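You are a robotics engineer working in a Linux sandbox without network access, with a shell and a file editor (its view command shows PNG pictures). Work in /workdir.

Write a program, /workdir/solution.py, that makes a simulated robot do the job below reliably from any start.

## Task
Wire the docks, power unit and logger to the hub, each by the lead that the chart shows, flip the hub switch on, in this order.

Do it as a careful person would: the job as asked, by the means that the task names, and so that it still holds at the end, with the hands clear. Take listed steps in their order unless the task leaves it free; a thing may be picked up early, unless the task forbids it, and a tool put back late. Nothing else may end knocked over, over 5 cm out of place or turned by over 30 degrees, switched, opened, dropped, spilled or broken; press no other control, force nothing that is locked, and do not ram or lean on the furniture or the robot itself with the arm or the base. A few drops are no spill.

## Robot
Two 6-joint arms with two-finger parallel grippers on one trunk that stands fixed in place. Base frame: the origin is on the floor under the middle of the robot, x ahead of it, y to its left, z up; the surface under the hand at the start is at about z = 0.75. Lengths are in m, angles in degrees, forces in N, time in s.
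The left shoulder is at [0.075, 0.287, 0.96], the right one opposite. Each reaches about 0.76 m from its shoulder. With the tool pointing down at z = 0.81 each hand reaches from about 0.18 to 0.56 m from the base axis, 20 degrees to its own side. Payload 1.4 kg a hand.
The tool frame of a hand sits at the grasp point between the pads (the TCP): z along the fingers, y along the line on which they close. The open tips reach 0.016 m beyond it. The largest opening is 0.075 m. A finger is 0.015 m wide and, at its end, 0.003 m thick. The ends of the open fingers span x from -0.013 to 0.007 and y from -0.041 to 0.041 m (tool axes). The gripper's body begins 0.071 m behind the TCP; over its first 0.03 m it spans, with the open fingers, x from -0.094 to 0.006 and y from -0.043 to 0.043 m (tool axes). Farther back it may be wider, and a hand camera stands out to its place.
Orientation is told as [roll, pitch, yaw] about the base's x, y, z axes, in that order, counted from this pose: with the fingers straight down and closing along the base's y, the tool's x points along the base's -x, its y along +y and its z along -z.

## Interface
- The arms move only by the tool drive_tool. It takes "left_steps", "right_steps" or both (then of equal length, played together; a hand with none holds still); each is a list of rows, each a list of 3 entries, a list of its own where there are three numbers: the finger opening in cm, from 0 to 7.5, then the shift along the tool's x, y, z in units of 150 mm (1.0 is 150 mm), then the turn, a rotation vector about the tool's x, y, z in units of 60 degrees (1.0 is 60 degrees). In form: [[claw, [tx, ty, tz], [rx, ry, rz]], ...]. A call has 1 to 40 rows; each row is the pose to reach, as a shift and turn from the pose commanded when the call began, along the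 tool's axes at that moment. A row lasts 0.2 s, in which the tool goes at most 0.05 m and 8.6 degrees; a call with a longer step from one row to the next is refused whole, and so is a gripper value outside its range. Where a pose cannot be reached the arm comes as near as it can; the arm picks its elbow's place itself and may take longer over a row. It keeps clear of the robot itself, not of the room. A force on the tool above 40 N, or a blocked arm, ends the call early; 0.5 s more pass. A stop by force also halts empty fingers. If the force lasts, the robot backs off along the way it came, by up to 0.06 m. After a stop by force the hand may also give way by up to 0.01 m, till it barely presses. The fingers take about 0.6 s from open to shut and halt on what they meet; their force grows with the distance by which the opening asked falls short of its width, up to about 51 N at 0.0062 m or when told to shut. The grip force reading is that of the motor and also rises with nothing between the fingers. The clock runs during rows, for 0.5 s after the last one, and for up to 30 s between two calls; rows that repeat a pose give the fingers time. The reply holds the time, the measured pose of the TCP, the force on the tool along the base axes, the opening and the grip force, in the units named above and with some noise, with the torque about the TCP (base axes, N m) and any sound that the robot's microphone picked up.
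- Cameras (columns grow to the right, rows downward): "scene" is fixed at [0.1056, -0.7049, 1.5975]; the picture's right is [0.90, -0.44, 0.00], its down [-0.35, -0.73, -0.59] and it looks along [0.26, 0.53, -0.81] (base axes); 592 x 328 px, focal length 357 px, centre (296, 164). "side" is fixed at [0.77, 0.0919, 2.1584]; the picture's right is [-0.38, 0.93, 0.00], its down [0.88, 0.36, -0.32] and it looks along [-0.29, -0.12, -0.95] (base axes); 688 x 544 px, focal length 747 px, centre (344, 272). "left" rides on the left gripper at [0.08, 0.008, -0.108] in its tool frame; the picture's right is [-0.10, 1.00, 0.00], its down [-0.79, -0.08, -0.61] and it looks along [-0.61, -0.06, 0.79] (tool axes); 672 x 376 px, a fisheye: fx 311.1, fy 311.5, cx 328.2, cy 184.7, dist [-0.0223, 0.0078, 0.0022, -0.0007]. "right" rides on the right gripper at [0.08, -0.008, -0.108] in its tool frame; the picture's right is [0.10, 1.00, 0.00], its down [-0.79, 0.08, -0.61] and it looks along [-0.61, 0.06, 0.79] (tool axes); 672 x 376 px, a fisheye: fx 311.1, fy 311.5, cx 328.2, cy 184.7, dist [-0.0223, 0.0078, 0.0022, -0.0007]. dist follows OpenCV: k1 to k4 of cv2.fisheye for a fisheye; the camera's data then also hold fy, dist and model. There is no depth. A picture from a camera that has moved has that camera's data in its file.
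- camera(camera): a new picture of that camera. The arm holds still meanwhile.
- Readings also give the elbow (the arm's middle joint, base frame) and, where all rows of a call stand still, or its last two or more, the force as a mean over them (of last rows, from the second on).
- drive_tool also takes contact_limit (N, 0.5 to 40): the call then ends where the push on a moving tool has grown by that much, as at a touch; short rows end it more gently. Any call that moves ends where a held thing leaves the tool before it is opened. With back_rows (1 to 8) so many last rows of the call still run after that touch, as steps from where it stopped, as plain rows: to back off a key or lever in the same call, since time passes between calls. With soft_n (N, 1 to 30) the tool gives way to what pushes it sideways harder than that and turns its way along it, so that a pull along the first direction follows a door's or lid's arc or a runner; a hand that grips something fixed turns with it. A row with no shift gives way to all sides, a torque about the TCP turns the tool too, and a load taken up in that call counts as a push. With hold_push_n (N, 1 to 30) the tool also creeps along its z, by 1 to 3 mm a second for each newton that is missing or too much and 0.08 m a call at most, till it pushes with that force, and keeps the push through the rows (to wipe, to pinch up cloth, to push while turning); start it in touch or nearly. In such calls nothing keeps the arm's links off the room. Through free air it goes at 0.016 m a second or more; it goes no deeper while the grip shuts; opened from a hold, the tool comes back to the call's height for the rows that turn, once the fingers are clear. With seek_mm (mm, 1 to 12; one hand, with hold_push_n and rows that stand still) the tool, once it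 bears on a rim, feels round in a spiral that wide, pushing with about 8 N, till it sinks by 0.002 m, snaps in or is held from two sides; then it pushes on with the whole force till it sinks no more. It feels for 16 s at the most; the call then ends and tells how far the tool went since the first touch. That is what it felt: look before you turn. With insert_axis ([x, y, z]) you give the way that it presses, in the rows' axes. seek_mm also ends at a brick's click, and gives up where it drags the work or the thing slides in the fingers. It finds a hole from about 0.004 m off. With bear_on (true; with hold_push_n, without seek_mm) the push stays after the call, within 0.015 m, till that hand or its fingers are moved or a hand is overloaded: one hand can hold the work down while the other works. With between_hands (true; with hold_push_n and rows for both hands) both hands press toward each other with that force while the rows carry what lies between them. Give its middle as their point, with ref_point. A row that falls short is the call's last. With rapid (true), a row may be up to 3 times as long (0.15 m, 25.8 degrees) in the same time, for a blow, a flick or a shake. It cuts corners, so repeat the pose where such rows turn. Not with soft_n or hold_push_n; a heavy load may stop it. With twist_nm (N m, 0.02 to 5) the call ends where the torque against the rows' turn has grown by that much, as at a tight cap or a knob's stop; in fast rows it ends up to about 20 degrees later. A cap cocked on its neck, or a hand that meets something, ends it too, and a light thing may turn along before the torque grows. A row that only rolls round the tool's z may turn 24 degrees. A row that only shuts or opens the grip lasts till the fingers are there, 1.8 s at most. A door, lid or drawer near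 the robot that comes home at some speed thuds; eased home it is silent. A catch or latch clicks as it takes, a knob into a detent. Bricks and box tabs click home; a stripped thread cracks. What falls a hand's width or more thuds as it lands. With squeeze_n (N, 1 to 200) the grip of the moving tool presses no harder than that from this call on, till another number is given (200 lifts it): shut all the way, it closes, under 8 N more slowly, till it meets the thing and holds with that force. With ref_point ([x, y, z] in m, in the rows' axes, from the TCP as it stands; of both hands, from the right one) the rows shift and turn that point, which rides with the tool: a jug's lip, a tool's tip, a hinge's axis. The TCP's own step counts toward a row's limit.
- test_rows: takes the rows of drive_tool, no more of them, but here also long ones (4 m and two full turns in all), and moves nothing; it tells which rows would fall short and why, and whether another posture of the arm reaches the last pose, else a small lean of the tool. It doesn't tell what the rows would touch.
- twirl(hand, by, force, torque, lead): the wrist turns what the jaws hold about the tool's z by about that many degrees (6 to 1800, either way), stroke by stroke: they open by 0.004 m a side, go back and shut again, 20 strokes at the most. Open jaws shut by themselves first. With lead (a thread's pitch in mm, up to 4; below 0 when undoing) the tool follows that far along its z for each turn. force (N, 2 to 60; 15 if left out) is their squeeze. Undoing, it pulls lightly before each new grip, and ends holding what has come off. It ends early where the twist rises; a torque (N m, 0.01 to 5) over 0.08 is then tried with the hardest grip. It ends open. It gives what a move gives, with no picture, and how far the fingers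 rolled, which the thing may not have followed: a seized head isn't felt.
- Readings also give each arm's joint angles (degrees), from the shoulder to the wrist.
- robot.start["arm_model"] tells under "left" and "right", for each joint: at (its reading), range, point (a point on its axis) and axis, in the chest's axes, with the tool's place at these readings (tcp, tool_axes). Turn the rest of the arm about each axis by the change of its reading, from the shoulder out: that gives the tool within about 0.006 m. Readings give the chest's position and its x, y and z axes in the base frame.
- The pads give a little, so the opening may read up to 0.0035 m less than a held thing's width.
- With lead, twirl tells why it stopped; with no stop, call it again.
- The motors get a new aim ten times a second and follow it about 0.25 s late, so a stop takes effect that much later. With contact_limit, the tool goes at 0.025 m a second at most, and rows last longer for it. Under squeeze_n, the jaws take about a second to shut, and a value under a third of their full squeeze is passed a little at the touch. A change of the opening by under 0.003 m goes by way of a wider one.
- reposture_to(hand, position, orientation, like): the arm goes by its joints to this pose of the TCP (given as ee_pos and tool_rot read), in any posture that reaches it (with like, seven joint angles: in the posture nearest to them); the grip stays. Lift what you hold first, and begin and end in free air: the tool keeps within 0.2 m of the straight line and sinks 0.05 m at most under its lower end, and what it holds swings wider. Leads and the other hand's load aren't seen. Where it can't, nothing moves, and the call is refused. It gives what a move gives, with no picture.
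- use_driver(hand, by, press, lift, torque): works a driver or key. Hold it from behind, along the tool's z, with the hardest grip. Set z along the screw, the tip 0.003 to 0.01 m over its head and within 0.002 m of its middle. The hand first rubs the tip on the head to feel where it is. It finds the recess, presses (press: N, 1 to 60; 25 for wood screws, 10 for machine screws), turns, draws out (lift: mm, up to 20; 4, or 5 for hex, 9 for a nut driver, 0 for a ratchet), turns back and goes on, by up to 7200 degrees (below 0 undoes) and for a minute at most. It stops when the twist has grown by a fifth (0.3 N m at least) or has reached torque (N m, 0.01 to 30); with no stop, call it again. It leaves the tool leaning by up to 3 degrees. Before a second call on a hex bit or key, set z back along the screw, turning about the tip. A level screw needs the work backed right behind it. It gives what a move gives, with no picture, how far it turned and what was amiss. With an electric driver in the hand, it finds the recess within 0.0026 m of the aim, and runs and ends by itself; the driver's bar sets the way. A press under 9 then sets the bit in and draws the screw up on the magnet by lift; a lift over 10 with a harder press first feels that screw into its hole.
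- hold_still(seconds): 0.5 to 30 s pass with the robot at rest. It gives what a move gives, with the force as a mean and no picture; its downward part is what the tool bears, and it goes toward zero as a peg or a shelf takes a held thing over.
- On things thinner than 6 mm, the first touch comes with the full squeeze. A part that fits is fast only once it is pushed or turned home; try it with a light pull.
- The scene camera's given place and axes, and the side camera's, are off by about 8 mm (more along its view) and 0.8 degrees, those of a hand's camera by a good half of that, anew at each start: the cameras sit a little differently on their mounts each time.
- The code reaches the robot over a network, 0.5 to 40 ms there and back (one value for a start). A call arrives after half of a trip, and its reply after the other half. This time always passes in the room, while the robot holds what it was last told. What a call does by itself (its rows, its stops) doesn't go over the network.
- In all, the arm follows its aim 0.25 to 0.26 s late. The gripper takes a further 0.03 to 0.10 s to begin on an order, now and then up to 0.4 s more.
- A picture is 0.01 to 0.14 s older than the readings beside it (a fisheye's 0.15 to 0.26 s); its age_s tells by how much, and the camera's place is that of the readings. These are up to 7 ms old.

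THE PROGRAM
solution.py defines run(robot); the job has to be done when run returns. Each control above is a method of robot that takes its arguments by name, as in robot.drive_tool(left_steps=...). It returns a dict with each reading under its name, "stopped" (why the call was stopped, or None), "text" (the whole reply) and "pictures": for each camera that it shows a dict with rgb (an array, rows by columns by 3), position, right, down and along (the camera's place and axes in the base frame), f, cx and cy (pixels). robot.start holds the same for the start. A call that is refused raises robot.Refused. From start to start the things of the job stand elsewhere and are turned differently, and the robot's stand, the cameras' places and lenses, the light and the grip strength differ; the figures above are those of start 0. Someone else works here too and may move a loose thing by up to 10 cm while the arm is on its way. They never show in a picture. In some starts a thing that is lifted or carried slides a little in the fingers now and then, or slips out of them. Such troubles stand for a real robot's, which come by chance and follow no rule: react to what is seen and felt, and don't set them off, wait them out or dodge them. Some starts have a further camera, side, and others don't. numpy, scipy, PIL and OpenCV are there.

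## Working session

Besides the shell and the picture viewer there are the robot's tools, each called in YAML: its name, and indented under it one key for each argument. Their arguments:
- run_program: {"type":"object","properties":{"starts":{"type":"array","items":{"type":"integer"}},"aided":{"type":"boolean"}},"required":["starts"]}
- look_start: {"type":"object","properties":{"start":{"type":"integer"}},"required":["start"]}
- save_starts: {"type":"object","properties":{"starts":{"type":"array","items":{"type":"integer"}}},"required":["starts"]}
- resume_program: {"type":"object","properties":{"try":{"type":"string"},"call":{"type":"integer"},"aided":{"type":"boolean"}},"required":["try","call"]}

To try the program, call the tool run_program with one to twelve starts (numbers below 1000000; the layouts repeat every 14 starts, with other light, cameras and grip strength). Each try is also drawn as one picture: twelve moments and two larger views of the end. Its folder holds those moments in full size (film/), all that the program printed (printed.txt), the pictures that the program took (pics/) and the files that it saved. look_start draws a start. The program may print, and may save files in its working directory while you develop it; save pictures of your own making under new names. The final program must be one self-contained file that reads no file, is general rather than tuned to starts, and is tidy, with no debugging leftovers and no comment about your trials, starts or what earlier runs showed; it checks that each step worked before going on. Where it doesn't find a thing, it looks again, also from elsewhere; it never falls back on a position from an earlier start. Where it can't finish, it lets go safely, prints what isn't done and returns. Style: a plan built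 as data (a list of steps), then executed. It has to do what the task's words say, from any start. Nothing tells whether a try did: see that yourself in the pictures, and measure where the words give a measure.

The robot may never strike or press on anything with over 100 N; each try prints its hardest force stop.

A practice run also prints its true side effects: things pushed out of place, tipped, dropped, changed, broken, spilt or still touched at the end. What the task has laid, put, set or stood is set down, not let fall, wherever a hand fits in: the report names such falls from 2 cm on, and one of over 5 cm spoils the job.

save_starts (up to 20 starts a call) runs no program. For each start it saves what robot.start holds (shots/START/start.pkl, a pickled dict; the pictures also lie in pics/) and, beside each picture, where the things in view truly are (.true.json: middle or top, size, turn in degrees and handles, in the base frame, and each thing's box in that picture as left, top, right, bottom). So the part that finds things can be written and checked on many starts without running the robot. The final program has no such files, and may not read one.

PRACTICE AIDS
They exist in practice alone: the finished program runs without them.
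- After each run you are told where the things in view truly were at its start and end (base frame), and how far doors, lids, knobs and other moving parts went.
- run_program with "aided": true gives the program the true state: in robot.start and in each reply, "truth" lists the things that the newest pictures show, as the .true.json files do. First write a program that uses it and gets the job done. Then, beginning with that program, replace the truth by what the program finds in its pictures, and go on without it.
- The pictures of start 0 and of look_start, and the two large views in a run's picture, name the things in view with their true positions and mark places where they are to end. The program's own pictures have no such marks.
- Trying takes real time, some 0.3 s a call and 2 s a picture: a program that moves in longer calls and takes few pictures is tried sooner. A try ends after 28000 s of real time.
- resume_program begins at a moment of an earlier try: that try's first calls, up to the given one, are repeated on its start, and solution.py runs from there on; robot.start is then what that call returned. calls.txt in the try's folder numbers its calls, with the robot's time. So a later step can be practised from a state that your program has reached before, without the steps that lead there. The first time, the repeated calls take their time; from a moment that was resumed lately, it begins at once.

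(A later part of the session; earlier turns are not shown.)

```bash
cd /workdir; cat src/e_arm.py
```

```text
# ---------------------------------------------------------------- the arms

JOINT_LOW = np.array([-148, -88, 2, -88, 20, -118.0])
JOINT_HIGH = np.array([173, 118, 175, 88, 160, 118.0])
STIFFNESS = np.array([80, 80, 80, 11, 10, 10.0])
SHOULDER = {hand: np.array([0.06, 0.3 * SIDE[hand], 0.96]) for hand in HANDS}
UPPER_ARM, FOREARM, WRIST = 0.264, np.array([0.245, 0, 0.06]), 0.074
WRIST_TO_TCP = np.array([0.044, 0, 0.1663])
LINK_MASS = np.array([1.5, 1.0, 0.47, 0.4, 0.75])
LENS = np.array([0.08, 0, -0.108])
PAD = np.array([-0.002, 0, 0.008])
GAZE = np.array([-0.37, 0, 0.93])
FINGERTIP = np.array([0.0056, 0.0016, 0.0124])
TRUNK = np.array([[-0.2, -0.41, 0.795, 0.147, 0.41, 0.845], [-0.04, -0.04, 0, 0.04, 0.04, 2],
                  [0, 0.26, 0.8, 0.1, 0.34, 1], [0, -0.34, 0.8, 0.1, -0.26, 1]])
LEDGE = TRUNK[:1] + [0, 0, 0, 0.04, 0, 0.025]  # what the trunk may hide from a camera
OPEN = 0.075
MOST_ROWS = 21  # keeps the turn within one call under half a circle
FENCE = 0.56  # the arms keep this near to the hub on either side
ENOUGH_SIGHTINGS = 7  # of the devices, before a hand's calibration is trusted
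NOWHERE = np.array([[9, 9, -9.0]])


def chain(hand, q):
    """The joints' points and axes, and the tool's pose, at the joint angles q."""
    s, q = SIDE[hand], np.moveaxis(q, -1, 0)
    frame, points, axes = Pose(np.broadcast_to(SHOULDER[hand], q.shape[1:] + (3,))), [], []
    for axis, angle, link in ((-s * Z, q[0], 0.02 * X), (Y, q[1], UPPER_ARM * Z), (Y, q[2] - 90, FOREARM),
                              (Y, q[3], WRIST * X), (s * Z, q[4] - 90, 0 * X), (-s * X, q[5], 0 * X)):
        points.append(frame.p)
        axes.append(frame.R @ axis)
        turn = frame.R @ about(axis, angle)
        frame = Pose(frame.p + turn @ link, turn)
    turn = frame.R @ np.column_stack([-Z, Y, X])
    return np.stack(points, -2), np.stack(axes, -2), Pose(frame.p + turn @ WRIST_TO_TCP, turn)


def joints_for(hand, tool):
    """The joint angles for a tool pose, and the length by which the arm could reach farther."""
    s = SIDE[hand]
    x, y, z = np.moveaxis(tool @ -WRIST_TO_TCP - SHOULDER[hand], -1, 0)
    heading = np.arctan2(y, x)
    R = spin(-heading[..., None] * Z) @ tool.R
    swing, pitch = np.arcsin(np.clip(R[..., 1, 2], -1, 1)), np.arctan2(-R[..., 2, 2], R[..., 0, 2])
    out, up = np.hypot(x, y) - 0.02 - WRIST * np.cos(pitch), z + WRIST * np.sin(pitch)
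    a, b, span = UPPER_ARM, norm(FOREARM), np.hypot(out, up)
    elbow = np.arccos(np.clip((span ** 2 - a * a - b * b) / (2 * a * b), -1, 1))
    upper = np.arctan2(up, out) + np.arctan2(b * np.sin(elbow), a + b * np.cos(elbow))
    fore = upper - elbow - np.arctan2(FOREARM[2], FOREARM[0])
    rolled = spin(-swing[..., None] * Z) @ spin(-pitch[..., None] * Y) @ R
    roll = np.arctan2(rolled[..., 1, 0], -rolled[..., 2, 0])
    q = np.stack([-s * heading, np.pi / 2 - upper, upper - fore, pitch + fore, np.pi / 2 + s * swing, -s * roll], -1)
    return np.degrees(q), a + b - span


def wrist_turn(hand, q):
    """The tool's rotation at the joint angles q. The sign of its quaternion tells a whole turn from none."""
    s, q = SIDE[hand], q.T
    return (Rotation.from_euler("ZY", np.stack([-s * q[0], q[1:4].sum(0) - 90], -1), degrees=True)
            * Rotation.from_euler("ZXY", np.stack([s * (q[4] - 90), -s * q[5], 0 * q[5] + 90], -1), degrees=True))


def gravity_torques(points, axes, tool):
    centres = np.stack([points[..., 1:3, :].mean(-2), points[..., 2:4, :].mean(-2), points[..., 4, :],
                        points[..., 4, :], tool @ [-0.04, 0, -0.11]], -2)
    moments = np.cross(centres[..., None, :, :] - points[..., None, :], -9.81 * Z) * LINK_MASS[:, None]
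    return (np.triu(np.ones((6, 5)), -1) * dot(moments, axes[..., None, :])).sum(-1)


class Calibration:
    """Where a hand truly is on the bench, learned from what its camera sees of the devices.

    The terms: the camera's shift and turn on its mount, each joint's offset, each joint's sag
    for a newton metre, and the shift and turn of the arm's foot.
    """

    SPREAD = np.array([0.004, 0.004, 0.007] + [0.007] * 3 + [0.03] * 6 + [1e-6, 0.001, 0.002, 0.006, 0.006, 1e-6]
                      + [0.07, 0.07, 0.004] + [0.003, 0.003, 0.015])
    SLACK = np.diag([0.0004 ** 2] * 3 + [0.0015 ** 2] * 3)

    def __init__(self, hand, mount):
        self.hand, self.mount = hand, mount
        self.terms = np.zeros(len(self.SPREAD))
        self.covariance = np.diag(self.SPREAD ** 2)
        self.sightings, self.tips = [], (np.zeros((0, len(self.terms))), np.zeros(0))

    def foot(self):
        """The base frame as this arm has it, on the bench."""
        root, turn = SHOULDER[self.hand], spin(self.terms[21:])
        return Pose(root - turn @ root + self.terms[18:21] - WORK_AREA, turn)

    def lens(self):
        """The camera's pose in the tool's frame."""
        return self.mount @ Pose(self.terms[:3], spin(self.terms[3:6]))

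    def misreading(self, q):
        return np.degrees(self.terms[6:12] + self.terms[12:18] * gravity_torques(*chain(self.hand, q)))

    def tool(self, q):
        """The true pose at the joint readings q."""
        return self.foot() @ chain(self.hand, q + self.misreading(q))[2]

    def joints(self, tool):
        """The joint readings at a true pose."""
        q = joints_for(self.hand, self.foot().inv() @ tool)[0]
        return q - self.misreading(q)

    def room(self, tool):
        """Degrees left to the nearest limit of a joint, or of the reach."""
        q, spare = joints_for(self.hand, self.foot().inv() @ tool)
        q = q - np.degrees(self.terms[6:12])
        return np.minimum(np.minimum(q - JOINT_LOW, JOINT_HIGH - q).min(-1), 700 * spare)

    def camera(self, q):
        """The camera's true pose, and how it changes with the terms."""
        points, axes, tool = chain(self.hand, q)
        torques = gravity_torques(points, axes, tool)[..., None, :]
        camera, foot = self.tool(q) @ self.lens(), self.foot()
        points, axes = foot @ points, axes @ foot.R.T
        levers = camera.p[..., None, :] - points
        slope = np.zeros(q.shape + self.terms.shape)
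        slope[..., :3, :3] = slope[..., 3:, 3:6] = camera.R
        slope[..., 6:12] = np.concatenate([np.cross(axes, levers), axes], -1).swapaxes(-1, -2)
        slope[..., 12:18] = slope[..., 6:12] * torques
        slope[..., 18:] = np.eye(6)
        slope[..., :3, 21:] = np.cross(np.eye(3), levers[..., :1, :]).swapaxes(-1, -2)
        return camera, slope

    def learn(self, q, camera, information):
        doubt = np.linalg.inv(0.5 * information + np.eye(6)) + self.SLACK
        self.sightings.append((q, camera, np.linalg.inv(doubt)))
        self.solve()

    def learn_tips(self, pictures, gap):
        """Ties the camera to the fingertips, which stay dark in all its pictures while the rest changes."""
        light, picture = np.exp(np.max([picture.log.mean(-1) for picture in pictures], 0)), pictures[0]
        tips = (FINGERTIP + gap / 2 * Y) * [[1, 1, 1], [1, -1, 1]]
        expected, found = picture.project(tips, self.lens()), []
        for x, y in np.rint(expected).astype(int) - 14:
            patch = cv2.resize(light[y:y + 29, x:x + 29], None, fx=4, fy=4, interpolation=cv2.INTER_CUBIC)
            dark = patch < (np.percentile(patch, 5) + np.percentile(patch[:40], 30)) / 2
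            labels = cv2.connectedComponents(dark.astype(np.uint8))[1]
            rows, columns = np.nonzero(labels == np.bincount(labels[dark]).argmax())
            found.append(np.array([columns[rows < rows.min() + 8].mean(), rows.min()]) / 4 + [x, y] - 0.375)
        miss = (found - expected).ravel()
        note('tips', miss.round(1))  #D
        if np.abs(miss).max() < 10 and np.abs(miss[:2] - miss[2:]).max() < 4:
            moved = (self.lens() @ Pose().nudged(1e-5 * np.eye(6))).inv() @ tips
            slope = np.zeros((4, len(self.terms)))
            slope[:, :6] = (picture.project(moved, Pose()) - expected).reshape(6, 4).T / 1e-5
            self.tips = slope / 0.8, (miss + slope @ self.terms) / 0.8
            self.solve()

    def solve(self):
        tip_slope, tip_places = self.tips
        prior = np.diag(self.SPREAD ** -2.0) + tip_slope.T @ tip_slope
        postures, cameras, weights = zip(*self.sightings)
        postures, cameras, weights = np.array(postures), Pose.join(cameras), np.array(weights)
        for _ in range(3):
            model, slope = self.camera(postures)
            miss = model.minus(cameras)
            surprise = np.einsum("ni,nij,nj->n", miss, weights, miss) * (len(postures) > 3)
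            weighted = slope.swapaxes(1, 2) @ weights / (1 + surprise / 30)[:, None, None]
            self.covariance = np.linalg.inv((weighted @ slope).sum(0) + prior)
            pull = np.einsum("nij,nj->i", weighted, miss) + prior @ self.terms - tip_places @ tip_slope
            self.terms = self.terms - self.covariance @ pull


class Hand:
    """A hand's shape in its tool frame at one opening: fingers, body, motor and camera."""

    END = ((0.007, 0.016, 0.003), (-0.007, 0.016, 0.003), (-0.013, 0.013, 0.003))
    SEEN_END = ((0.002, 0.0155, 0.002), (-0.006, 0.0155, 0.002))
    KINK = ((0.006, -0.01, 0.006), (-0.028, -0.01, 0.005))
    ROOT = ((0.007, -0.058, 0.028), (-0.07, -0.058, 0.02))

    def __init__(self, gap):
        def fingers(profile, spacing):
            return [Solid([[x, s * (gap / 2 + y), z] for x, z, thick in profile for y in (0, thick)], spacing)
                    for s in (1, -1)]

        camera = np.vstack([box_corners(LENS - [0.008, 0.018, 0.026], LENS + [0.02, 0.018, 0.006]),
                            box_corners((-0.012, -0.004, -0.124), (-0.01, 0.004, -0.114))])
        rest = fingers(self.KINK + self.ROOT, 0.025) + [
            Solid(box_corners((-0.097, -0.046, -0.1), (0.008, 0.046, -0.058)), 0.035),
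            Solid(box_corners((-0.075, -0.032, -0.2), (-0.012, 0.032, -0.1)), 0.05), Solid(camera, 0.04)]
        self.solids = fingers(self.END + self.KINK, 0.007) + rest
        self.seen = fingers(self.SEEN_END + self.KINK, 0.01) + rest
        self.points = np.concatenate([solid.points for solid in self.solids])
        self.sides = np.repeat([1, -1, 1, -1, 0, 0, 0], [len(solid.points) for solid in self.solids])[:, None]
        self.balls = np.array([[x, s * y, z, radius] for s in (1, -1) for x, y, z, radius in (
            (-0.004, gap / 2 + 0.002, 0.004, 0.013), (-0.015, gap / 2 + 0.004, -0.022, 0.021),
            (-0.028, gap / 2 + 0.008, -0.048, 0.028), (-0.018, 0.022, -0.08, 0.033), (-0.072, 0.022, -0.08, 0.033))]
            + [[-0.044, 0, -0.125, 0.04], [-0.044, 0, -0.17, 0.042], [0.03, 0, -0.12, 0.02], [0.085, 0, -0.117, 0.028]])

    def distance(self, points):
        return np.min([solid.distance(points) for solid in self.solids], 0)


@lru_cache(None)
def hand_of_millimetres(gap):
    return Hand(gap / 1000)


def hand_shape(gap):
    return hand_of_millimetres(round(1000 * gap))


class Arm:
    """One arm. Poses are true ones on the bench; aim is the commanded pose as the robot reads it."""

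    WRIST_BALLS = [11, 14, 15, 16, 17, 18, 19]
    HOOKS = [0, 5, 13]  # the balls of the fingertips and the camera
    BULKY = ~np.isin(np.arange(22), [0, 1, 2, 5, 6, 7])  # all balls but those of the fingers

    def __init__(self, rig, hand):
        self.rig, self.hand = rig, hand
        self.aim, self.opening = self.read, min(self.gap, OPEN)
        self.load, self.sag, self.resting, self.failures = None, np.zeros(6), False, []
        self.model = Calibration(hand, self.read.inv() @ Picture(rig.robot.start["pictures"][hand]).given)

    def reading(self, name):
        return self.rig.readings[f"{self.hand}_{name}"]

    @property
    def read(self):
        turn = Rotation.from_euler("xyz", self.reading("tool_rot"), degrees=True).as_matrix()
        return Pose(self.reading("ee_pos"), turn @ DOWN)

    @property
    def gap(self):
        return self.reading("finger_gap")

    @property
    def q(self):
        return joints_for(self.hand, self.read)[0]

    @property
    def aim_q(self):
        return joints_for(self.hand, self.aim)[0]

    @property
    def pose(self):
        return self.model.tool(self.q)

    @property
    def other(self):
        return self.rig.arms[OTHER[self.hand]]

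    def winding(self, plugs, grips):
        """360 where the arm, with these grips, has turned a plug once more than its pose tells; else 0."""
        wrist = wrist_turn(self.hand, self.model.joints(plugs @ grips))
        return 360 * (dot(wrist.as_quat(), (plugs.rotation() * grips.rotation()).as_quat()) < 0)

    def twist(self):
        """The twist of the lead in hand, but for a constant."""
        plug = self.pose @ self.load.pose
        return self.load.twists(plug) + self.winding(plug, self.load.pose.inv())

    def rows(self, reads):
        steps = self.aim.inv() @ reads
        return {self.hand + "_steps": [[100 * self.opening, list(p / 0.15), list(turn / 60)]
                                       for p, turn in zip(steps.p, np.degrees(rotvec(steps.R)))]}

    def drive(self, postures, step=0.04, pressing=False):
        """Goes through these joint postures, each in one row or more; returns what the robot said."""
        rows, last = [], self.aim_q
        for q in np.clip(postures, np.minimum(JOINT_LOW, last), np.maximum(JOINT_HIGH, last)):
            path = chain(self.hand, np.linspace(last, q, 9))[2]
            change = path[1:].minus(path[:-1])
            count = int(8 * max(norm(change[:, :3]).max() / step, np.degrees(norm(change[:, 3:]).max()) / 8)) + 1
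            rows += list(np.linspace(last, q, count + 1)[1:])
            last = q
        said, self.resting = "", self.resting and not rows
        for first in range(0, len(rows), MOST_ROWS):
            reads = chain(self.hand, np.array(rows[first:first + MOST_ROWS]))[2]
            short = re.search(r"\(row (\d+): ([^;]*)", self.rig.call("test_rows", **self.rows(reads))["text"])
            if short:
                if "other arm" not in short[2]:
                    self.failures += [(rows[first + int(short[1]) - 1], 12)] * 2
                raise Obstructed(f"the {self.hand} arm cannot go there: {short[2]}")
            before, pops = self.load and self.twist(), self.rig.pops
            sunk = self.load and self.load.sunk(self.pose @ self.load.pose)
            start, reply = self.pose.p, self.rig.call("drive_tool", **self.rows(reads))
            said += reply["text"]
            self.aim = self.read if reply["stopped"] else reads[-1]
            if sunk:
                self.rig.pops = max(self.rig.pops - 1, pops)  # one pop is that of the plug in hand
            if self.rig.pops > pops:
                self.rig.popped_at = min(start, self.pose.p, key=lambda point: -self.rig.thicket(point)) * [1, 1, 0.3]
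            if self.load:
                self.load.twist = wrapped(self.load.twist + self.twist() - before, 720)
                self.load.follow(self.pose @ self.load.pose)
            if reply["stopped"] and not (pressing and "blocked" in reply["stopped"]):
                raise Trouble(reply["stopped"])
        return said

    def grip(self, opening, rows=2, **squeeze):
        self.opening = opening
        if self.rig.call("drive_tool", **self.rows(Pose.join([self.aim] * rows)), **squeeze)["stopped"]:
            self.aim = self.read
        return self.gap

    def balls(self, q):
        """Balls that cover the hand and the arm: their middles and radii."""
        joints, axes, tool = chain(self.hand, q + np.degrees(self.model.terms[6:12]))
        hand, motor = hand_shape(max(self.opening, 0.012)).balls, joints[..., 4, :] + 0.055 * SIDE[self.hand] * axes[..., 4, :]
        links = [motor] + [joints[..., a, :] + share * (joints[..., a + 1, :] - joints[..., a, :])
                           for a, share in ((3, 0), (2, 0.75), (2, 0.5), (2, 0.25), (2, 0), (1, 0.5), (1, 0))]
        middles = np.concatenate([tool @ hand[:, :3], np.stack(links, -2)], -2)
        return self.model.foot() @ middles, np.concatenate([hand[:, 3], np.full(len(links), 0.045)])

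    def crowding(self, q, lead=NOWHERE):
        """A cost for nearing the trunk, the fence, the standing leads, a loose lead, and postures that failed."""
        middles, radii = self.balls(q)
        trunk = (box_distance(self.model.foot().inv() @ middles, TRUNK) - radii)[..., :-3].min(-1)
        fence = (np.abs(middles[..., 1]) + radii)[..., :-3].max(-1) - FENCE
        cost = np.minimum(np.maximum(0.032 - trunk, 0) / 0.01, 3) ** 2 + (np.maximum(fence, 0) / 0.01) ** 2
        for points, margin, weight in ((self.rig.cords, 0.01, 50), (lead, 0.015, 150)):
            cost = cost + weight * np.maximum(margin + radii - ball_distance(middles, points, 0), 0).max(-1)
        cost = cost + 6 * self.rig.thicket(middles[..., self.HOOKS, :]).max(-1)
        return cost + sum(3 * np.exp(-dot(q - failed, q - failed) / width ** 2) for failed, width in self.failures)

    def risk(self, q, alone=False, lead=NOWHERE):
        """A cost for nearing anything; over 10 is a touch."""
        return self.nearness(q, alone) + self.crowding(q, lead)

    def nearness(self, q, alone=False):
        """The part of the risk that comes from the table, the devices and the other arm."""
        middles, radii = self.balls(q)
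        gaps = np.minimum(middles[..., 2], box_distance(middles, self.rig.boxes))
        if not alone:
            others, sizes = self.other.balls(self.other.q)
            gaps = np.minimum(gaps, ball_distance(middles, others, sizes + 0.01 * self.BULKY) - 0.01 * self.BULKY)
        return 10 * (np.maximum(0.03 - (gaps - radii).min(-1), 0) / 0.03) ** 3

    def way_out(self):
        """Postures that draw the empty fingers back along their own line, out of any loop of a lead, as far as there is room."""
        backs = np.linspace(0, 0.16, 9)
        lifts = np.repeat([0, 0.4, 1], 5)[:, None]
        leans = np.tile([0 * X, X, -X, Y, -Y], (3, 1))[:, None]
        ways = self.model.tool(self.aim_q).backed(backs).shifted((lifts * np.maximum(backs - 0.04, 0))[..., None] * Z)
        ways = ways @ Pose(R=spin(3.5 * backs[:, None] * leans))
        q = self.model.joints(ways)
        near, crowd = self.nearness(q), self.crowding(q)
        free = (self.model.room(ways) > 1) & (near < max(near[0, 0], 3) + 0.5) & (crowd < crowd[0, 0] + 3)
        caught = 0.6 * self.rig.thicket(ways.p) + np.maximum(0.11 - ball_distance(ways.p, self.rig.lead, 0), 0)
        costs = np.where(np.cumprod(free | (backs == 0), 1), caught + 0.01 * backs + 0.015 * (lifts + norm(leans)), np.inf)
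        way, end = np.unravel_index(costs.argmin(), costs.shape)
        note(self.hand, 'way out', way, end, mm(caught[way, [0, end]]))  #D
        return q[way, 1:end + 1]

    def back_off(self):
        with suppress(Obstructed):
            self.drive(self.way_out(), 0.025)

    def travel(self, tool):
        """Goes to a pose through free air, by the best of many ways."""
        goal, count = self.model.joints(tool), 120
        if not self.load:
            self.back_off()
        for scatter in (1, 1.5, 2):
            start = self.aim_q
            shares = (RANDOM.uniform(0, 0.5, (count, 2)) + [0, 0.5])[..., None]
            detour = RANDOM.normal([-0.015, 0, 0.06], 0.05, (count, 1, 3)) + RANDOM.normal(0, 0.025, (count, 2, 3))
            vias = self.model.tool(start + shares * (goal - start))
            vias = vias.shifted(detour * np.linspace(0, 1.5 * scatter, count)[:, None, None])
            ways = np.concatenate([np.tile(start, (count, 1, 1)), self.model.joints(vias), np.tile(goal, (count, 1, 1))], 1)
            path = np.linspace(ways[:, :-1], ways[:, 1:], 7, axis=2).reshape(count, -1, 6)
            near, tools = self.nearness(path), self.model.tool(path)
            if self.load:
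                near = near + self.load.strain(tools @ self.load.pose)
            risks = near + self.crowding(path, NOWHERE if self.load else self.rig.lead)
            lengths = norm(np.diff(tools.p, axis=1)) + 0.002 * np.abs(np.diff(path, axis=1)).max(-1)
            costs = (lengths * (3 + 10 * risks[:, 1:])).sum(1) + risks.max(1)
            costs[(self.model.room(vias).min(1) < 1) | (near.max(1) > max(10, near[0, [0, -1]].max() + 1))] = np.inf
            best = costs.argmin()
            note(self.hand, 'travel', mm(tool.p), best, round(costs[best], 1), risks[best, [0, -1]].round(1), round(risks[best].max(), 1))  #D
            if np.isfinite(costs[best]):
                with suppress(Obstructed):
                    self.drive([*ways[best, 1:], *self.shaken(goal)[3:]], 0.03 if self.load else 0.04)
                    self.sag = np.zeros(6)
                    return
        self.failures.append((goal, 20))
        raise Trouble(f"the {self.hand} arm has no free way")

    def viewpoint(self, target, distance, liking, alone):
        """The cost and pose of the best free place to see the target from; liking judges lines of sight."""
        count = 2500
        turns = tool_axes(RANDOM.uniform(-150, 150, count), RANDOM.uniform(-40, 70, count))
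        farther, aside = RANDOM.uniform(0, 0.8, count) ** 2, RANDOM.normal(0, 0.12, count)
        gaze = unit(GAZE + aside[:, None] * Y) * distance * (1 + farther[:, None])
        tools = Pose(target - (turns @ (LENS + gaze)[..., None])[..., 0], turns)
        keep = self.model.room(tools) > 4
        if not keep.any():
            return np.inf, None
        tools, other = tools[keep], self.other.pose.inv()
        q, sights = self.model.joints(tools), unit(target - tools @ LENS)
        targets, base = np.tile(target, (len(q), 1)), self.model.foot().inv()
        blocked = hidden(targets, tools @ LENS, self.rig.boxes) | hidden(base @ targets, base @ (tools @ LENS), LEDGE)
        for solid in () if alone else hand_shape(self.other.gap).seen:
            blocked |= solid.hit(other @ target, -sights @ other.R.T) < distance
        costs = (self.risk(q, alone, self.rig.lead) + 5 * blocked + 0.005 * np.abs(q - self.aim_q).max(-1) - liking(sights)
                 + 3 * (farther + aside ** 2)[keep] + 0.3 * np.abs(tools.x[:, 1]))
        return costs.min(), tools[costs.argmin()]

    @staticmethod
    def shaken(q, shake=1.0):
        """Postures that die away round q, so that the joints' friction lets them come to rest there."""
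        return [q + shake * size * np.array([1, 1, 1, 2, 2, 2]) for size in (0.5, -0.4, 0.3, -0.2, 0.1, 0)]

    def line(self, end, spacing=0.015):
        start = self.model.tool(self.aim_q)
        change = end.minus(start)
        shares = np.linspace(0, 1, int(norm(change[:3]) / spacing) + 2)[1:, None]
        return list(self.model.joints(start.nudged(shares * change)))

    def slide(self, tool, step=0.02):
        """Goes straight to a pose."""
        return self.drive(self.line(tool, step), 1.1 * step)

    def settle(self, tool, within=0.001, shake=1.0, point=PAD, tries=4):
        """Brings a point of the tool to rest as at this pose, making up for the joints' sag and friction."""
        goal, errors = self.model.joints(tool), []
        for k in range(tries):
            q = goal + self.sag
            self.drive(self.line(self.model.tool(q)) + self.shaken(q, shake), 0.02)
            errors.append(mm(self.pose @ point - tool @ point))  #D
            if norm(self.pose @ point - tool @ point) < within:
                break
            self.sag = np.clip(self.sag + 0.7 * (goal - self.q), -2.5, 2.5)
        note(self.hand, 'settle', *errors, self.sag.round(2))  #D

    def pressing(self, tool, point, force):
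        """The postures to command so that a point of the tool presses with this force."""
        q = self.model.joints(tool)
        points, axes, _ = chain(self.hand, q)
        foot = self.model.foot()
        levers = (tool @ point)[..., None, :] - foot @ points
        return q + np.degrees(np.cross(axes @ foot.R.T, levers) @ force / STIFFNESS)

    def rest(self):
        """Goes out of the way, up in front of its shoulder. If the other hand bars that, it goes first."""
        def go(arm):
            if not arm.resting:
                arm.travel(arm.model.foot() @ Pose([0.29, 0.33 * SIDE[arm.hand], 1.0], tool_axes(0, 5)))
            arm.resting = True

        try:
            go(self)
        except Trouble:
            if self.other.load:
                raise
            go(self.other)
            go(self)

    def look(self):
        """A picture from the hand's camera, placed on the bench as well as the devices allow."""
        picture = Picture(self.rig.call("camera", camera=self.hand)["pictures"][self.hand])
        q = joints_for(self.hand, picture.given @ self.model.mount.inv())[0]
        guess, slope = self.model.camera(q)
        picture.pose = guess
        for solid in hand_shape(self.gap).seen[:5]:
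            picture.cover(solid, self.model.tool(q), ["black"], 0.001)
        for solid in hand_shape(self.other.gap).seen:
            picture.cover(solid, self.other.pose, ["black"], 0.001)
        picture.cover(box_solid(*LEDGE[0]), self.model.foot(), PAINT)
        stage = np.digitize(len(self.model.sightings), [1, ENOUGH_SIGHTINGS])
        doubt = slope @ self.model.covariance @ slope.T + (4 if stage == 2 else 40) * self.model.SLACK
        starts = guess.nudged(RANDOM.multivariate_normal(np.zeros(6), doubt, 30) * (np.arange(30) > 0)[:, None])
        if stage == 0:
            match_bench(picture, doubt)
            starts = Pose().nudged(RANDOM.normal(size=(60, 6)) * ([0.002] * 3 + [0.025] * 2 + [0.005])) @ picture.pose
        fits = []
        for picture.pose in starts[:2] if stage == 2 else starts:
            fits.append((*fit_camera(picture, guess, doubt, [10, 7, 5, 4, 3, 2, 2][stage:]), picture.pose))
        agree, share, information, picture.pose = max(fits, key=lambda fit: fit[0])
        picture.quality = agree, round(share, 2)  #D
        picture.guess = guess  #D
        if agree >= (60, 45, 25)[stage] and share > (0.72, 0.57, 0.5)[stage]:
            pull = np.linalg.solve(doubt, picture.pose.minus(guess))
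            alone = picture.pose.nudged(np.linalg.solve(information + np.linalg.inv(20 * doubt), pull))
            self.model.learn(q, alone, information)
        else:
            picture.pose = guess
        picture.tool = picture.pose @ self.model.lens().inv()
        for box, colours in zip(self.rig.boxes, self.rig.paints):
            picture.cover(box_solid(*box), Pose(), colours, 0.001)
        return picture


class Rig:
    """The robot with its newest readings, and what is in its way: boxes, standing leads and the loose lead."""

    def __init__(self, robot):
        self.robot, self.readings = robot, dict(robot.start)
        self.arms = {hand: Arm(self, hand) for hand in HANDS}
        self.boxes, self.paints, self.cords, self.lead = FIXTURES, FIXTURE_PAINT, NOWHERE, NOWHERE
        self.spans = NOWHERE[None, [0, 0]] * [[1], [-1]]  # both ends of each standing lead
        self.pops, self.popped_at = 0, np.zeros(3)  # how many plugs were heard to come out, and where the hand was then

    def thicket(self, points):
        """How deep these points are in the space that the standing leads could reach."""
        return np.maximum(CORD + 0.01 - norm(points[..., None, None, :] - self.spans).sum(-1).min(-1), 0)

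    def call(self, name, **arguments):
        try:
            reply = getattr(self.robot, name)(**arguments)
        except self.robot.Refused as refusal:
            raise Trouble(f"{name} was refused: {refusal}")
        self.readings.update(reply)
        self.pops += sum(sounds.count("pop") for sounds in re.findall("heard:.*", reply["text"]))
        return reply
```

```bash
cd /workdir; cat src/f_plan.py
```

```text
# ---------------------------------------------------------------- choosing grips
# A plug lies flat but goes in upright, and a hand cannot lean that far at the table. So it is
# mostly passed from hand to hand: one holds the front of its body, the other the rear.
# A grip is the tool's pose in the plug's frame.

SLANTS = np.repeat([35, 45, 58, 72, 90, 108, 123, -52, -70, -90, -115], 4)
TURNS = about(Z, np.tile([0, 90, 180, 270], len(SLANTS) // 4)) @ about(Y, -SLANTS)
STATIONS = np.arange(-0.031, 0.004, 0.002)
CENTRE = len(STATIONS) // 2
PAD_OUTLINE = ConvexHull([corner[:2] for corner in Hand.END + Hand.KINK]).equations
STAND_OFF = 0.06
PLAY = 0.013
SNUG = 0.004
HANDOVER_COST = 2.0
ROUND_PICK_COST = 4.0  # a round plug tends to turn in a grip that was taken on the table
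TAUT = 0.26
SURVEY = np.array([[-0.16, y, 0] for y in (0, 0.2, -0.2, 0.36, -0.36)] + [[0.03, y, 0] for y in (0, 0.25, -0.25)])


def grip_gap(plug, grips):
    return np.where(np.abs(grips.y[..., 0]) > 0.75, *plug.size)


def contact(plug, grips):
    """Points on the two sides that face the pads, in the tool's frame, and which of them the pads cover."""
    across, along = np.meshgrid(np.linspace(-0.42, 0.42, 6), np.linspace(-BODY + 0.0005, -0.0005, 25))
    sides = [np.stack([s + 0 * across, across], -1) for s in (0.5, -0.5)]
    wide, thin = (np.concatenate([np.dstack([side[..., ::order] * plug.size, along]).reshape(-1, 3) for side in sides])
                  for order in (1, -1))
    points = grips.inv() @ np.where((np.abs(grips.y[..., 0]) > 0.75)[..., None, None], wide, thin)
    return points, (points[..., ::2] @ PAD_OUTLINE[:, :2].T + PAD_OUTLINE[:, 2]).max(-1) < 0


def weakness(plug, grips):
    """A cost for the pads covering little of the plug, and for bending its lead."""
    covered = contact(plug, grips)[1]
    share = covered.reshape(covered.shape[:-1] + (2, -1)).mean(-1).min(-1)
    area = share * BODY * np.sqrt(0.009 * (plug.size.sum() - grip_gap(plug, grips)))
    slant = degrees_between(grips.z, Z)
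    return np.where(area > 35e-6, (70e-6 / (area + 1e-9)) ** 2 + (np.maximum(60 - slant, 0) / 30) ** 2, np.inf)


def hand_points(tools, gaps):
    shape = hand_shape(0)
    return tools @ (shape.points + shape.sides * Y * np.asarray(gaps)[..., None, None] / 2)


def above_table(tools, openings):
    """The tool poses, lifted as far as needed to keep the fingers out of the table."""
    tips = tools @ (np.array([[x, s, z] for x, z, _ in Hand.END + Hand.KINK for s in (0.5, -0.5)])
                    * np.stack(np.broadcast_arrays(1, np.asarray(openings) + 0.004, 1), -1)[..., None, :])
    return tools.shifted(np.maximum(-tips[..., 2].min(-1), 0)[..., None] * Z)


def clearance(tools, gaps, boxes):
    """The hand's distance from the table and the devices, less what its turn may be off by."""
    points, lever = hand_points(tools, gaps), norm(hand_shape(0).points - PAD)
    above = np.where(lever > 0.04, points[..., 2], 1)
    return (np.minimum(above, box_distance(points, boxes[boxes[:, 5] > 0.01])) - 0.04 * lever).min(-1)


def hands_apart(plug, one, two):
    """The least distance between two hands on one plug, while either comes or goes; two holds many grips."""
    least = np.inf
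    for still, moving in ((one, two), (two, one)):
        shut, other = (float(np.ravel(grip_gap(plug, grip))[0]) - 0.001 for grip in (still, moving))
        for gap, back in ((other, 0), (other + PLAY, 0), (other + PLAY, 0.015), (other + PLAY, 0.04)):
            between = still.inv() @ moving.backed(back)
            for place, a, b in ((between, shut, gap), (between.inv(), gap, shut)):
                points = (place @ hand_shape(b).points).astype(np.float32)
                least = np.minimum(least, (hand_shape(a).distance(points) - 0.05 * norm(points - PAD)).min(-1))
    return least


def squeeze(apart):
    return np.where(apart > 0.0005, (np.maximum(0.004 - apart, 0) / 0.002) ** 2, np.inf)


def cramp(room):
    return np.where(room > 3, (8 / np.maximum(room, 3)) ** 2, np.inf)


class Load:
    """A plug to be put into one of these sockets.

    spot is where it is thought to be on the bench, and pose where it is in the hand that holds it.
    far is the other end of its lead, which is either fast in a socket or trails over the table.
    twist is how far the lead has been twisted since the plug was picked up, and moves how often it was moved since.
    doubt is how unsure pose is, and suspect says that the other hand did not find the plug there.
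    strikes are places at which the plug was sought in vain. A lead that was handled no longer lies straight.
    """

    def __init__(self, rig, colour, plug, sockets):
        self.rig, self.colour, self.plug, self.sockets, self.socket = rig, colour, plug, sockets, sockets[0]
        self.spot, self.pose, self.far, self.fast = SURVEY[0], None, None, False
        self.twist, self.moves, self.doubt, self.suspect = 0.0, 0, 2, False
        self.strikes, self.handled = NOWHERE, False

    @property
    def seats(self):
        """The plug's poses in the socket."""
        return Pose(SOCKETS[self.socket], about(Z, np.arange(0, 360, 15 if self.plug.round else 180)) @ DOWN)

    def strike(self, spot, times):
        self.strikes = np.vstack([self.strikes] + [spot] * times)

    def may_lie_at(self, spots):
        near = not self.fast or norm(spots - self.far) < CORD + 0.01
        return (near & (np.abs(spots[..., 0] + 0.06) < 0.27) & (np.abs(spots[..., 1]) < FENCE)
                & (box_distance(spots, self.rig.boxes[self.rig.boxes[:, 5] > 0.01]) > 0.002)
                & ((norm(spots[..., None, :2] - self.strikes[:, :2]) < 0.015).sum(-1) < 3))

    def sunk(self, pose):
        """Whether the plug's tip is down in the socket at this pose."""
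        return norm(pose @ self.plug.tip - SOCKETS[self.socket] + 0.012 * Z) < 0.011

    def follow(self, pose):
        """Notes where the plug is now, and the likely course of its lead."""
        rear, self.spot = pose @ CORD_END, pose.p * [1, 1, 0]
        if not self.fast:
            away = (-pose.z if self.far is None else self.far - rear) * [1, 1, 0]
            self.far = rear * [1, 1, 0] + unit(away) * min(norm(away), np.sqrt(max(TAUT ** 2 - rear[2] ** 2, 1e-4)))
        self.rig.lead = slack_lead(rear, -pose.z, self.far, Z if self.fast else unit((rear - self.far) * [1, 1, 0]))[3:]

    def strain(self, poses):
        """A cost for the plug nearing anything, and for its lead getting taut or being dragged."""
        middles = poses @ MIDDLE
        near = 0.04 - np.minimum(middles[..., 2], box_distance(middles, self.rig.boxes))
        span = norm(poses @ (CORD_END - 0.025 * Z) - self.far - 0.025 * Z) + 0.05
        pull = np.maximum(span - CORD + 0.04, 0)
        return 10 * (np.maximum(near, 0) / 0.025) ** 3 + (10 * (pull / 0.04) ** 2 if self.fast else 4 * pull)

    def twists(self, poses):
        """The lead's twist with the plug at these poses, but for a constant and for whole turns of the arm."""
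        along = unit((poses.p - self.far) * [1, 1, 0])
        untwisted = shortest_turn(along, poses.z) * shortest_turn(Z, along)
        rest = (untwisted.inv() * poses.rotation()).as_quat()
        return np.degrees(2 * np.arctan2(rest[..., 2], rest[..., 3]))

    def kink(self, twist):
        """A cost for twist, which makes the lead throw loops."""
        return np.minimum((twist / 120) ** 4, 15) * (1 if self.fast else 0.25)


class Planner:
    """Finds the cheapest chain of grips from where a plug is to its socket.

    The grips stand in a table with a row for each turn and a column for each station along the plug.
    places are poses of the plug in free air, at which it may pass from hand to hand.
    """

    def __init__(self, rig):
        self.rig, self.blocks = rig, {}
        self.places = Pose(RANDOM.uniform([-0.2, -0.15, 0.09], [-0.05, 0.22, 0.22], (5000, 3)),
                           Rotation.random(5000, random_state=RANDOM).as_matrix())
        self.grips = Pose(STATIONS[:, None] * Z - (TURNS @ PAD)[:, None], TURNS[:, None])
        self.reach = {hand: [self.reach_with(arm, grip) for grip in self.grips[:, CENTRE]] for hand, arm in rig.arms.items()}

    def reach_with(self, arm, grip):
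        """For each of the places: the cost of holding the plug there with this grip, and the arm's winding."""
        return self.hold_cost(arm, self.places @ grip), arm.winding(self.places, grip)

    @staticmethod
    def hold_cost(arm, tools):
        """The cost of a hand being at these poses, and of backing away from them."""
        cost = cramp(np.minimum(arm.model.room(tools), arm.model.room(tools.backed(STAND_OFF))))
        fine = np.isfinite(cost)
        for back in (0, STAND_OFF) if fine.any() else ():
            cost[fine] += 0.5 * arm.risk(arm.model.joints(tools[fine].backed(back)), alone=True)
        return cost

    def picks(self, arm, load, pose, pictures):
        """Ways to pick the plug up: cost, row and column of the grip, tool pose, the plug's width and the play."""
        plug, count = load.plug, 12000
        rows, columns = RANDOM.choice(np.flatnonzero(np.abs(SLANTS) > 50), count), RANDOM.integers(len(STATIONS), size=count)
        level = Pose.from_axes(pose.p, np.cross(Z, pose.z) * np.sign(np.cross(Z, pose.z) @ pose.x + 1e-9), pose.z)
        roll = np.degrees(np.arctan2(level.x @ pose.y, level.x @ pose.x))
        rough = RANDOM.random((2, count)) < 0.4
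        rolls = wrapped(roll, 90) * (1 if plug.round else RANDOM.random(count) ** 0.3)
        slips = rough[0] * RANDOM.normal(0, 14, count)
        skews = rough[1] * RANDOM.normal(0, 25, count)
        tools = pose.turned(about(Z, skews) @ about(pose.z, rolls + slips), MIDDLE) @ self.grips[rows, columns]
        slants = np.degrees(np.arctan2(tools.x @ pose.z, tools.z @ pose.z))
        costs = ((slips / 40 if plug.round else (rolls + slips) / 16) ** 2 + (skews / 18) ** 2
                 + ((slants - SLANTS[rows]) / 5) ** 2 + cramp(arm.model.room(tools)))
        keep = np.flatnonzero(np.isfinite(costs) & (tools.z[:, 2] < -0.4) & (np.abs(tools.y[:, 2]) < 0.6))[:2500]
        if not len(keep):
            return None
        rows, columns, costs, tools = rows[keep], columns[keep], costs[keep], tools[keep]
        points, covered = contact(plug, pose.inv() @ tools)
        widths, plays = 2 * (np.abs(points[..., 1]) * covered).max(1), RANDOM.choice([0.007, 0.01, 0.015], len(keep))
        coming = above_table(tools, widths + plays)
        costs = (costs + (0.015 - plays) / 0.008 + weakness(plug, pose.inv() @ above_table(tools, widths + SNUG))
                 + self.hold_cost_near(arm, coming, widths + plays, self.rig.lead))
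        landing = np.array([[x, s, 0.013] for x in (-0.012, -0.003, 0.006) for s in (-0.5, -0.38, 0.38, 0.5)])
        spots = coming @ (landing * np.stack([1 + 0 * plays, widths + plays + 0.005, 1 + 0 * plays], -1)[:, None])
        others = [[picture.sample(picture.project(spots), picture.likeness(colour)) for picture in pictures]
                  for colour in DOCK_Y if colour != load.colour]
        return costs + np.min(others, 1).max(0).sum(-1), rows, columns, tools, widths, plays

    def hold_cost_near(self, arm, tools, gaps, lead=NOWHERE):
        """As hold_cost, for a hand that works close to the table or the devices."""
        cost = cramp(np.minimum(arm.model.room(tools), arm.model.room(tools.backed(STAND_OFF))))
        fine = np.isfinite(cost)
        if fine.any():
            tools, gaps = tools[fine], np.broadcast_to(gaps, cost.shape)[fine]
            room = np.minimum(clearance(tools, gaps, self.rig.boxes), clearance(tools.backed(0.02), gaps, self.rig.boxes))
            cost[fine] += (np.where(room > -0.001, (np.maximum(0.005 - room, 0) / 0.003) ** 2, np.inf)
                           + arm.crowding(arm.model.joints(tools), lead)
                           + 0.3 * arm.risk(arm.model.joints(tools.backed(STAND_OFF)), True, lead))
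        return cost

    def seating(self, arm, plug, seat, grips):
        """For each grip, the cost of pressing the plug home at this seat."""
        slants = np.degrees(np.arctan2(grips.x[..., 2], grips.z[..., 2]))
        costs, usable = np.full(slants.shape, np.inf), (slants > 20) & (slants < 71)
        if usable.any():
            tools = seat @ grips[usable]
            give = np.abs(arm.pressing(tools, PAD, -14 * Z) - arm.model.joints(tools)).max(-1)
            costs[usable] = (self.hold_cost_near(arm, tools, grip_gap(plug, grips[usable]) + 0.009)
                             + cramp(arm.model.room(tools.shifted(0.04 * Z)))
                             + (np.maximum(give - 6, 0) / (1.8 if plug is USB_B else 2.5)) ** 2)
        return costs

    def block(self, plug, grips, one, two):
        """The cost of nearness between the hands, for all stations of two rows of grips."""
        key = plug.name, one, two
        if key not in self.blocks or len(TURNS) in key:
            count = len(STATIONS)
            shifts = np.arange(1 - count, count)
            apart, far = np.zeros(len(shifts)), np.abs(shifts) > 3
            apart[far] = hands_apart(plug, grips[one, 0], grips[two, 0].shifted(0.002 * shifts[far, None] * Z))
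            self.blocks[key] = squeeze(apart)[np.arange(count) - np.arange(count)[:, None] + count - 1]
        return self.blocks[key]

    def meeting(self, giver, load, grips, rough, detour):
        """The best pose of the plug for passing it between these two grips, and its cost."""
        twists = RANDOM.normal(size=(8, 30, 6)) * ([0.02] * 3 + [0.15] * 3)
        places = Pose.join([self.places[np.argsort(rough)[:30]].nudged(twists * np.linspace(0, 1, 8)[:, None, None])])
        costs, balls = detour(places), []
        for arm, grip in zip((giver, giver.other), grips):
            costs = costs + self.hold_cost(arm, places @ grip)
            balls.append([arm.balls(arm.model.joints(places @ grip.backed(back))) for back in (0, STAND_OFF)])
        for one, two in ((0, 0), (0, 1), (1, 0)):
            for (middles, radii), others in ((balls[0][one], balls[1][two]), (balls[1][two], balls[0][one])):
                gap = (ball_distance(middles[:, Arm.WRIST_BALLS], *others) - radii[Arm.WRIST_BALLS]).min(-1)
                costs = costs + 3 * (np.maximum(0.035 - gap, 0) / 0.03) ** 3
        return costs.min(), places[costs.argmin()]

    def plan(self, load, pose, holder=None, pictures=()):
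        """The next move for a plug at this pose, lying or held, or None: a dict with the arm and what it needs.

        The table of grips gets a row for the present grip. Then all its rows are listed a second time,
        for the same grips with one more whole turn in the lead.
        """
        plug, arms, size = load.plug, self.rig.arms, len(TURNS) + 1
        held = load.pose.inv() if holder else self.grips[0, CENTRE]
        extra = held.shifted((STATIONS - STATIONS[CENTRE])[:, None] * Z)
        grips = Pose(np.concatenate([self.grips.p, extra.p[None]]), np.concatenate([self.grips.R, extra.R[None]]))
        weak = weakness(plug, grips)
        weak[-1] = np.where((np.arange(len(STATIONS)) == CENTRE) & bool(holder), min(weak[-1, CENTRE], 4), np.inf)
        weak = np.vstack([weak, weak])
        offset = load.twist - load.twists(pose) - (holder.winding(pose, held) if holder else 0)

        def twists(poses, winding):
            twist = np.abs(wrapped(offset + load.twists(poses) + winding, 720))
            return np.concatenate([twist, 360 - twist])

        def detour(places):
            turns = places.angle_to(pose) + np.min([places.angle_to(seat) for seat in load.seats], 0)
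            return (load.strain(places) + 0.5 * load.kink(wrapped(offset + load.twists(places))) + (turns / 200) ** 2
                    + 4 * norm(places.p - pose.p) + 2 * norm(places.p - load.seats.p[0]))

        starts, reach, seatings = {}, {}, {}
        for hand, arm in arms.items():
            costs, windings = np.swapaxes(self.reach[hand] + [self.reach_with(arm, held)], 0, 1)
            reach[hand] = np.where(twists(self.places, windings) < 180, np.vstack([costs, costs]), np.inf)
            seatings[hand] = weak + [np.tile(self.seating(arm, plug, seat, grips), (2, 1))
                                     + load.kink(twists(seat, arm.winding(seat, grips[:, CENTRE])))[:, None] for seat in load.seats]
            if arm is holder:
                starts[hand] = weak[-1, [CENTRE]], [size - 1], [CENTRE]
            elif not holder and (picks := self.picks(arm, load, pose, pictures)):
                costs, rows, columns, tools = picks[:4]
                taken = tools @ grips[rows, columns].inv()
                wound = twists(taken, arm.winding(taken, grips[rows, columns]))[:len(rows)] > 180
                starts[hand] = costs, rows + size * wound, *picks[2:]
        detours = detour(self.places)
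        meets = {"left": np.array([(row + detours + reach["right"]).min(1) for row in reach["left"]])}
        meets["right"] = meets["left"].T
        covered = contact(plug, grips)[1].reshape(size, len(STATIONS), 2, 25, 6).any((2, 4))
        ahead = covered.argmax(-1)[:, :, None, None] > 24 - covered[..., ::-1].argmax(-1)
        ahead[-1] = True
        near = np.tile(np.where(ahead | ahead.transpose(2, 3, 0, 1), np.float32(0), np.float32(np.inf)), (2, 1, 2, 1))
        blocked, met = set(), {}
        for _ in range(400):
            to_go = [{hand: seatings[hand].min(0) for hand in HANDS}]
            for _ in range(2):
                to_go.append({hand: ((near + (to_go[-1][OTHER[hand]] + weak).astype(np.float32)).min(3)
                                     + meets[hand][:, None]).min(2) + HANDOVER_COST for hand in HANDS})
            totals = {(passes, hand): start[0] + to_go[passes][hand][start[1], start[2]]
                      + ROUND_PICK_COST * (plug.round and not holder and not passes)
                      for passes in range(3) for hand, start in starts.items()}
            if not totals or min(total.min() for total in totals.values()) > 40:
                break
            passes, first = min(totals, key=lambda key: totals[key].min())
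            choice, known, chain = totals[passes, first].argmin(), len(blocked) + len(met), []
            hand, row, column = first, starts[first][1][choice], starts[first][2][choice]
            for left in range(passes - 1, -1, -1):
                onward = to_go[left][OTHER[hand]] + weak + meets[hand][row][:, None]
                next_row, next_column = np.unravel_index((near[row, column] + onward).argmin(), weak.shape)
                one, two, key = row % size, next_row % size, (row, next_row)[::SIDE[hand]]
                if (one, two) not in blocked:
                    blocked |= {(one, two), (two, one)}
                    block = self.block(plug, grips, one, two)
                    near[one::size, :, two::size], near[two::size, :, one::size] = block[:, None], block.T[:, None]
                elif key not in met:
                    meets["left"][key], met[key] = self.meeting(
                        arms[hand], load, (grips[one, column], grips[two, next_column]),
                        detours + reach[hand][row] + reach[OTHER[hand]][next_row], detour)
                chain.append({"place": met.get(key), "grips": grips[two], "station": next_column, "onward": onward[next_row]})
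                chain[-1]['say'] = (hand, (np.r_[SLANTS, 0][one], one % 4, mm(STATIONS[column])), (np.r_[SLANTS, 0][two], two % 4, mm(STATIONS[next_column])), near[row, column][next_row, next_column].round(1), meets[hand][row, next_row].round(1), weak[next_row, next_column].round(1))  #D
                hand, row, column = OTHER[hand], next_row, next_column
            if len(blocked) + len(met) == known:
                move = {"arm": arms[first], "passes": chain, "seat": load.seats[seatings[hand][:, row, column].argmin()]}
                move.update(zip(("tool", "width", "play"), (values[choice] for values in starts[first][3:])))
                note('plan', first, passes, round(totals[passes, first].min(), 1), 'start', round(starts[first][0][choice], 1), 'seat', round(seatings[hand][:, row, column].min(), 1), 'twist', round(load.twist), round(twists(move["seat"], arms[hand].winding(move["seat"], grips[:, CENTRE]))[row]), len(blocked) // 2, len(met), *[str(c['say']) for c in chain])  #D
                return move
        note('no plan', len(blocked) // 2, len(met), {k: round(v.min(), 1) for k, v in totals.items()})  #D
        return None
```

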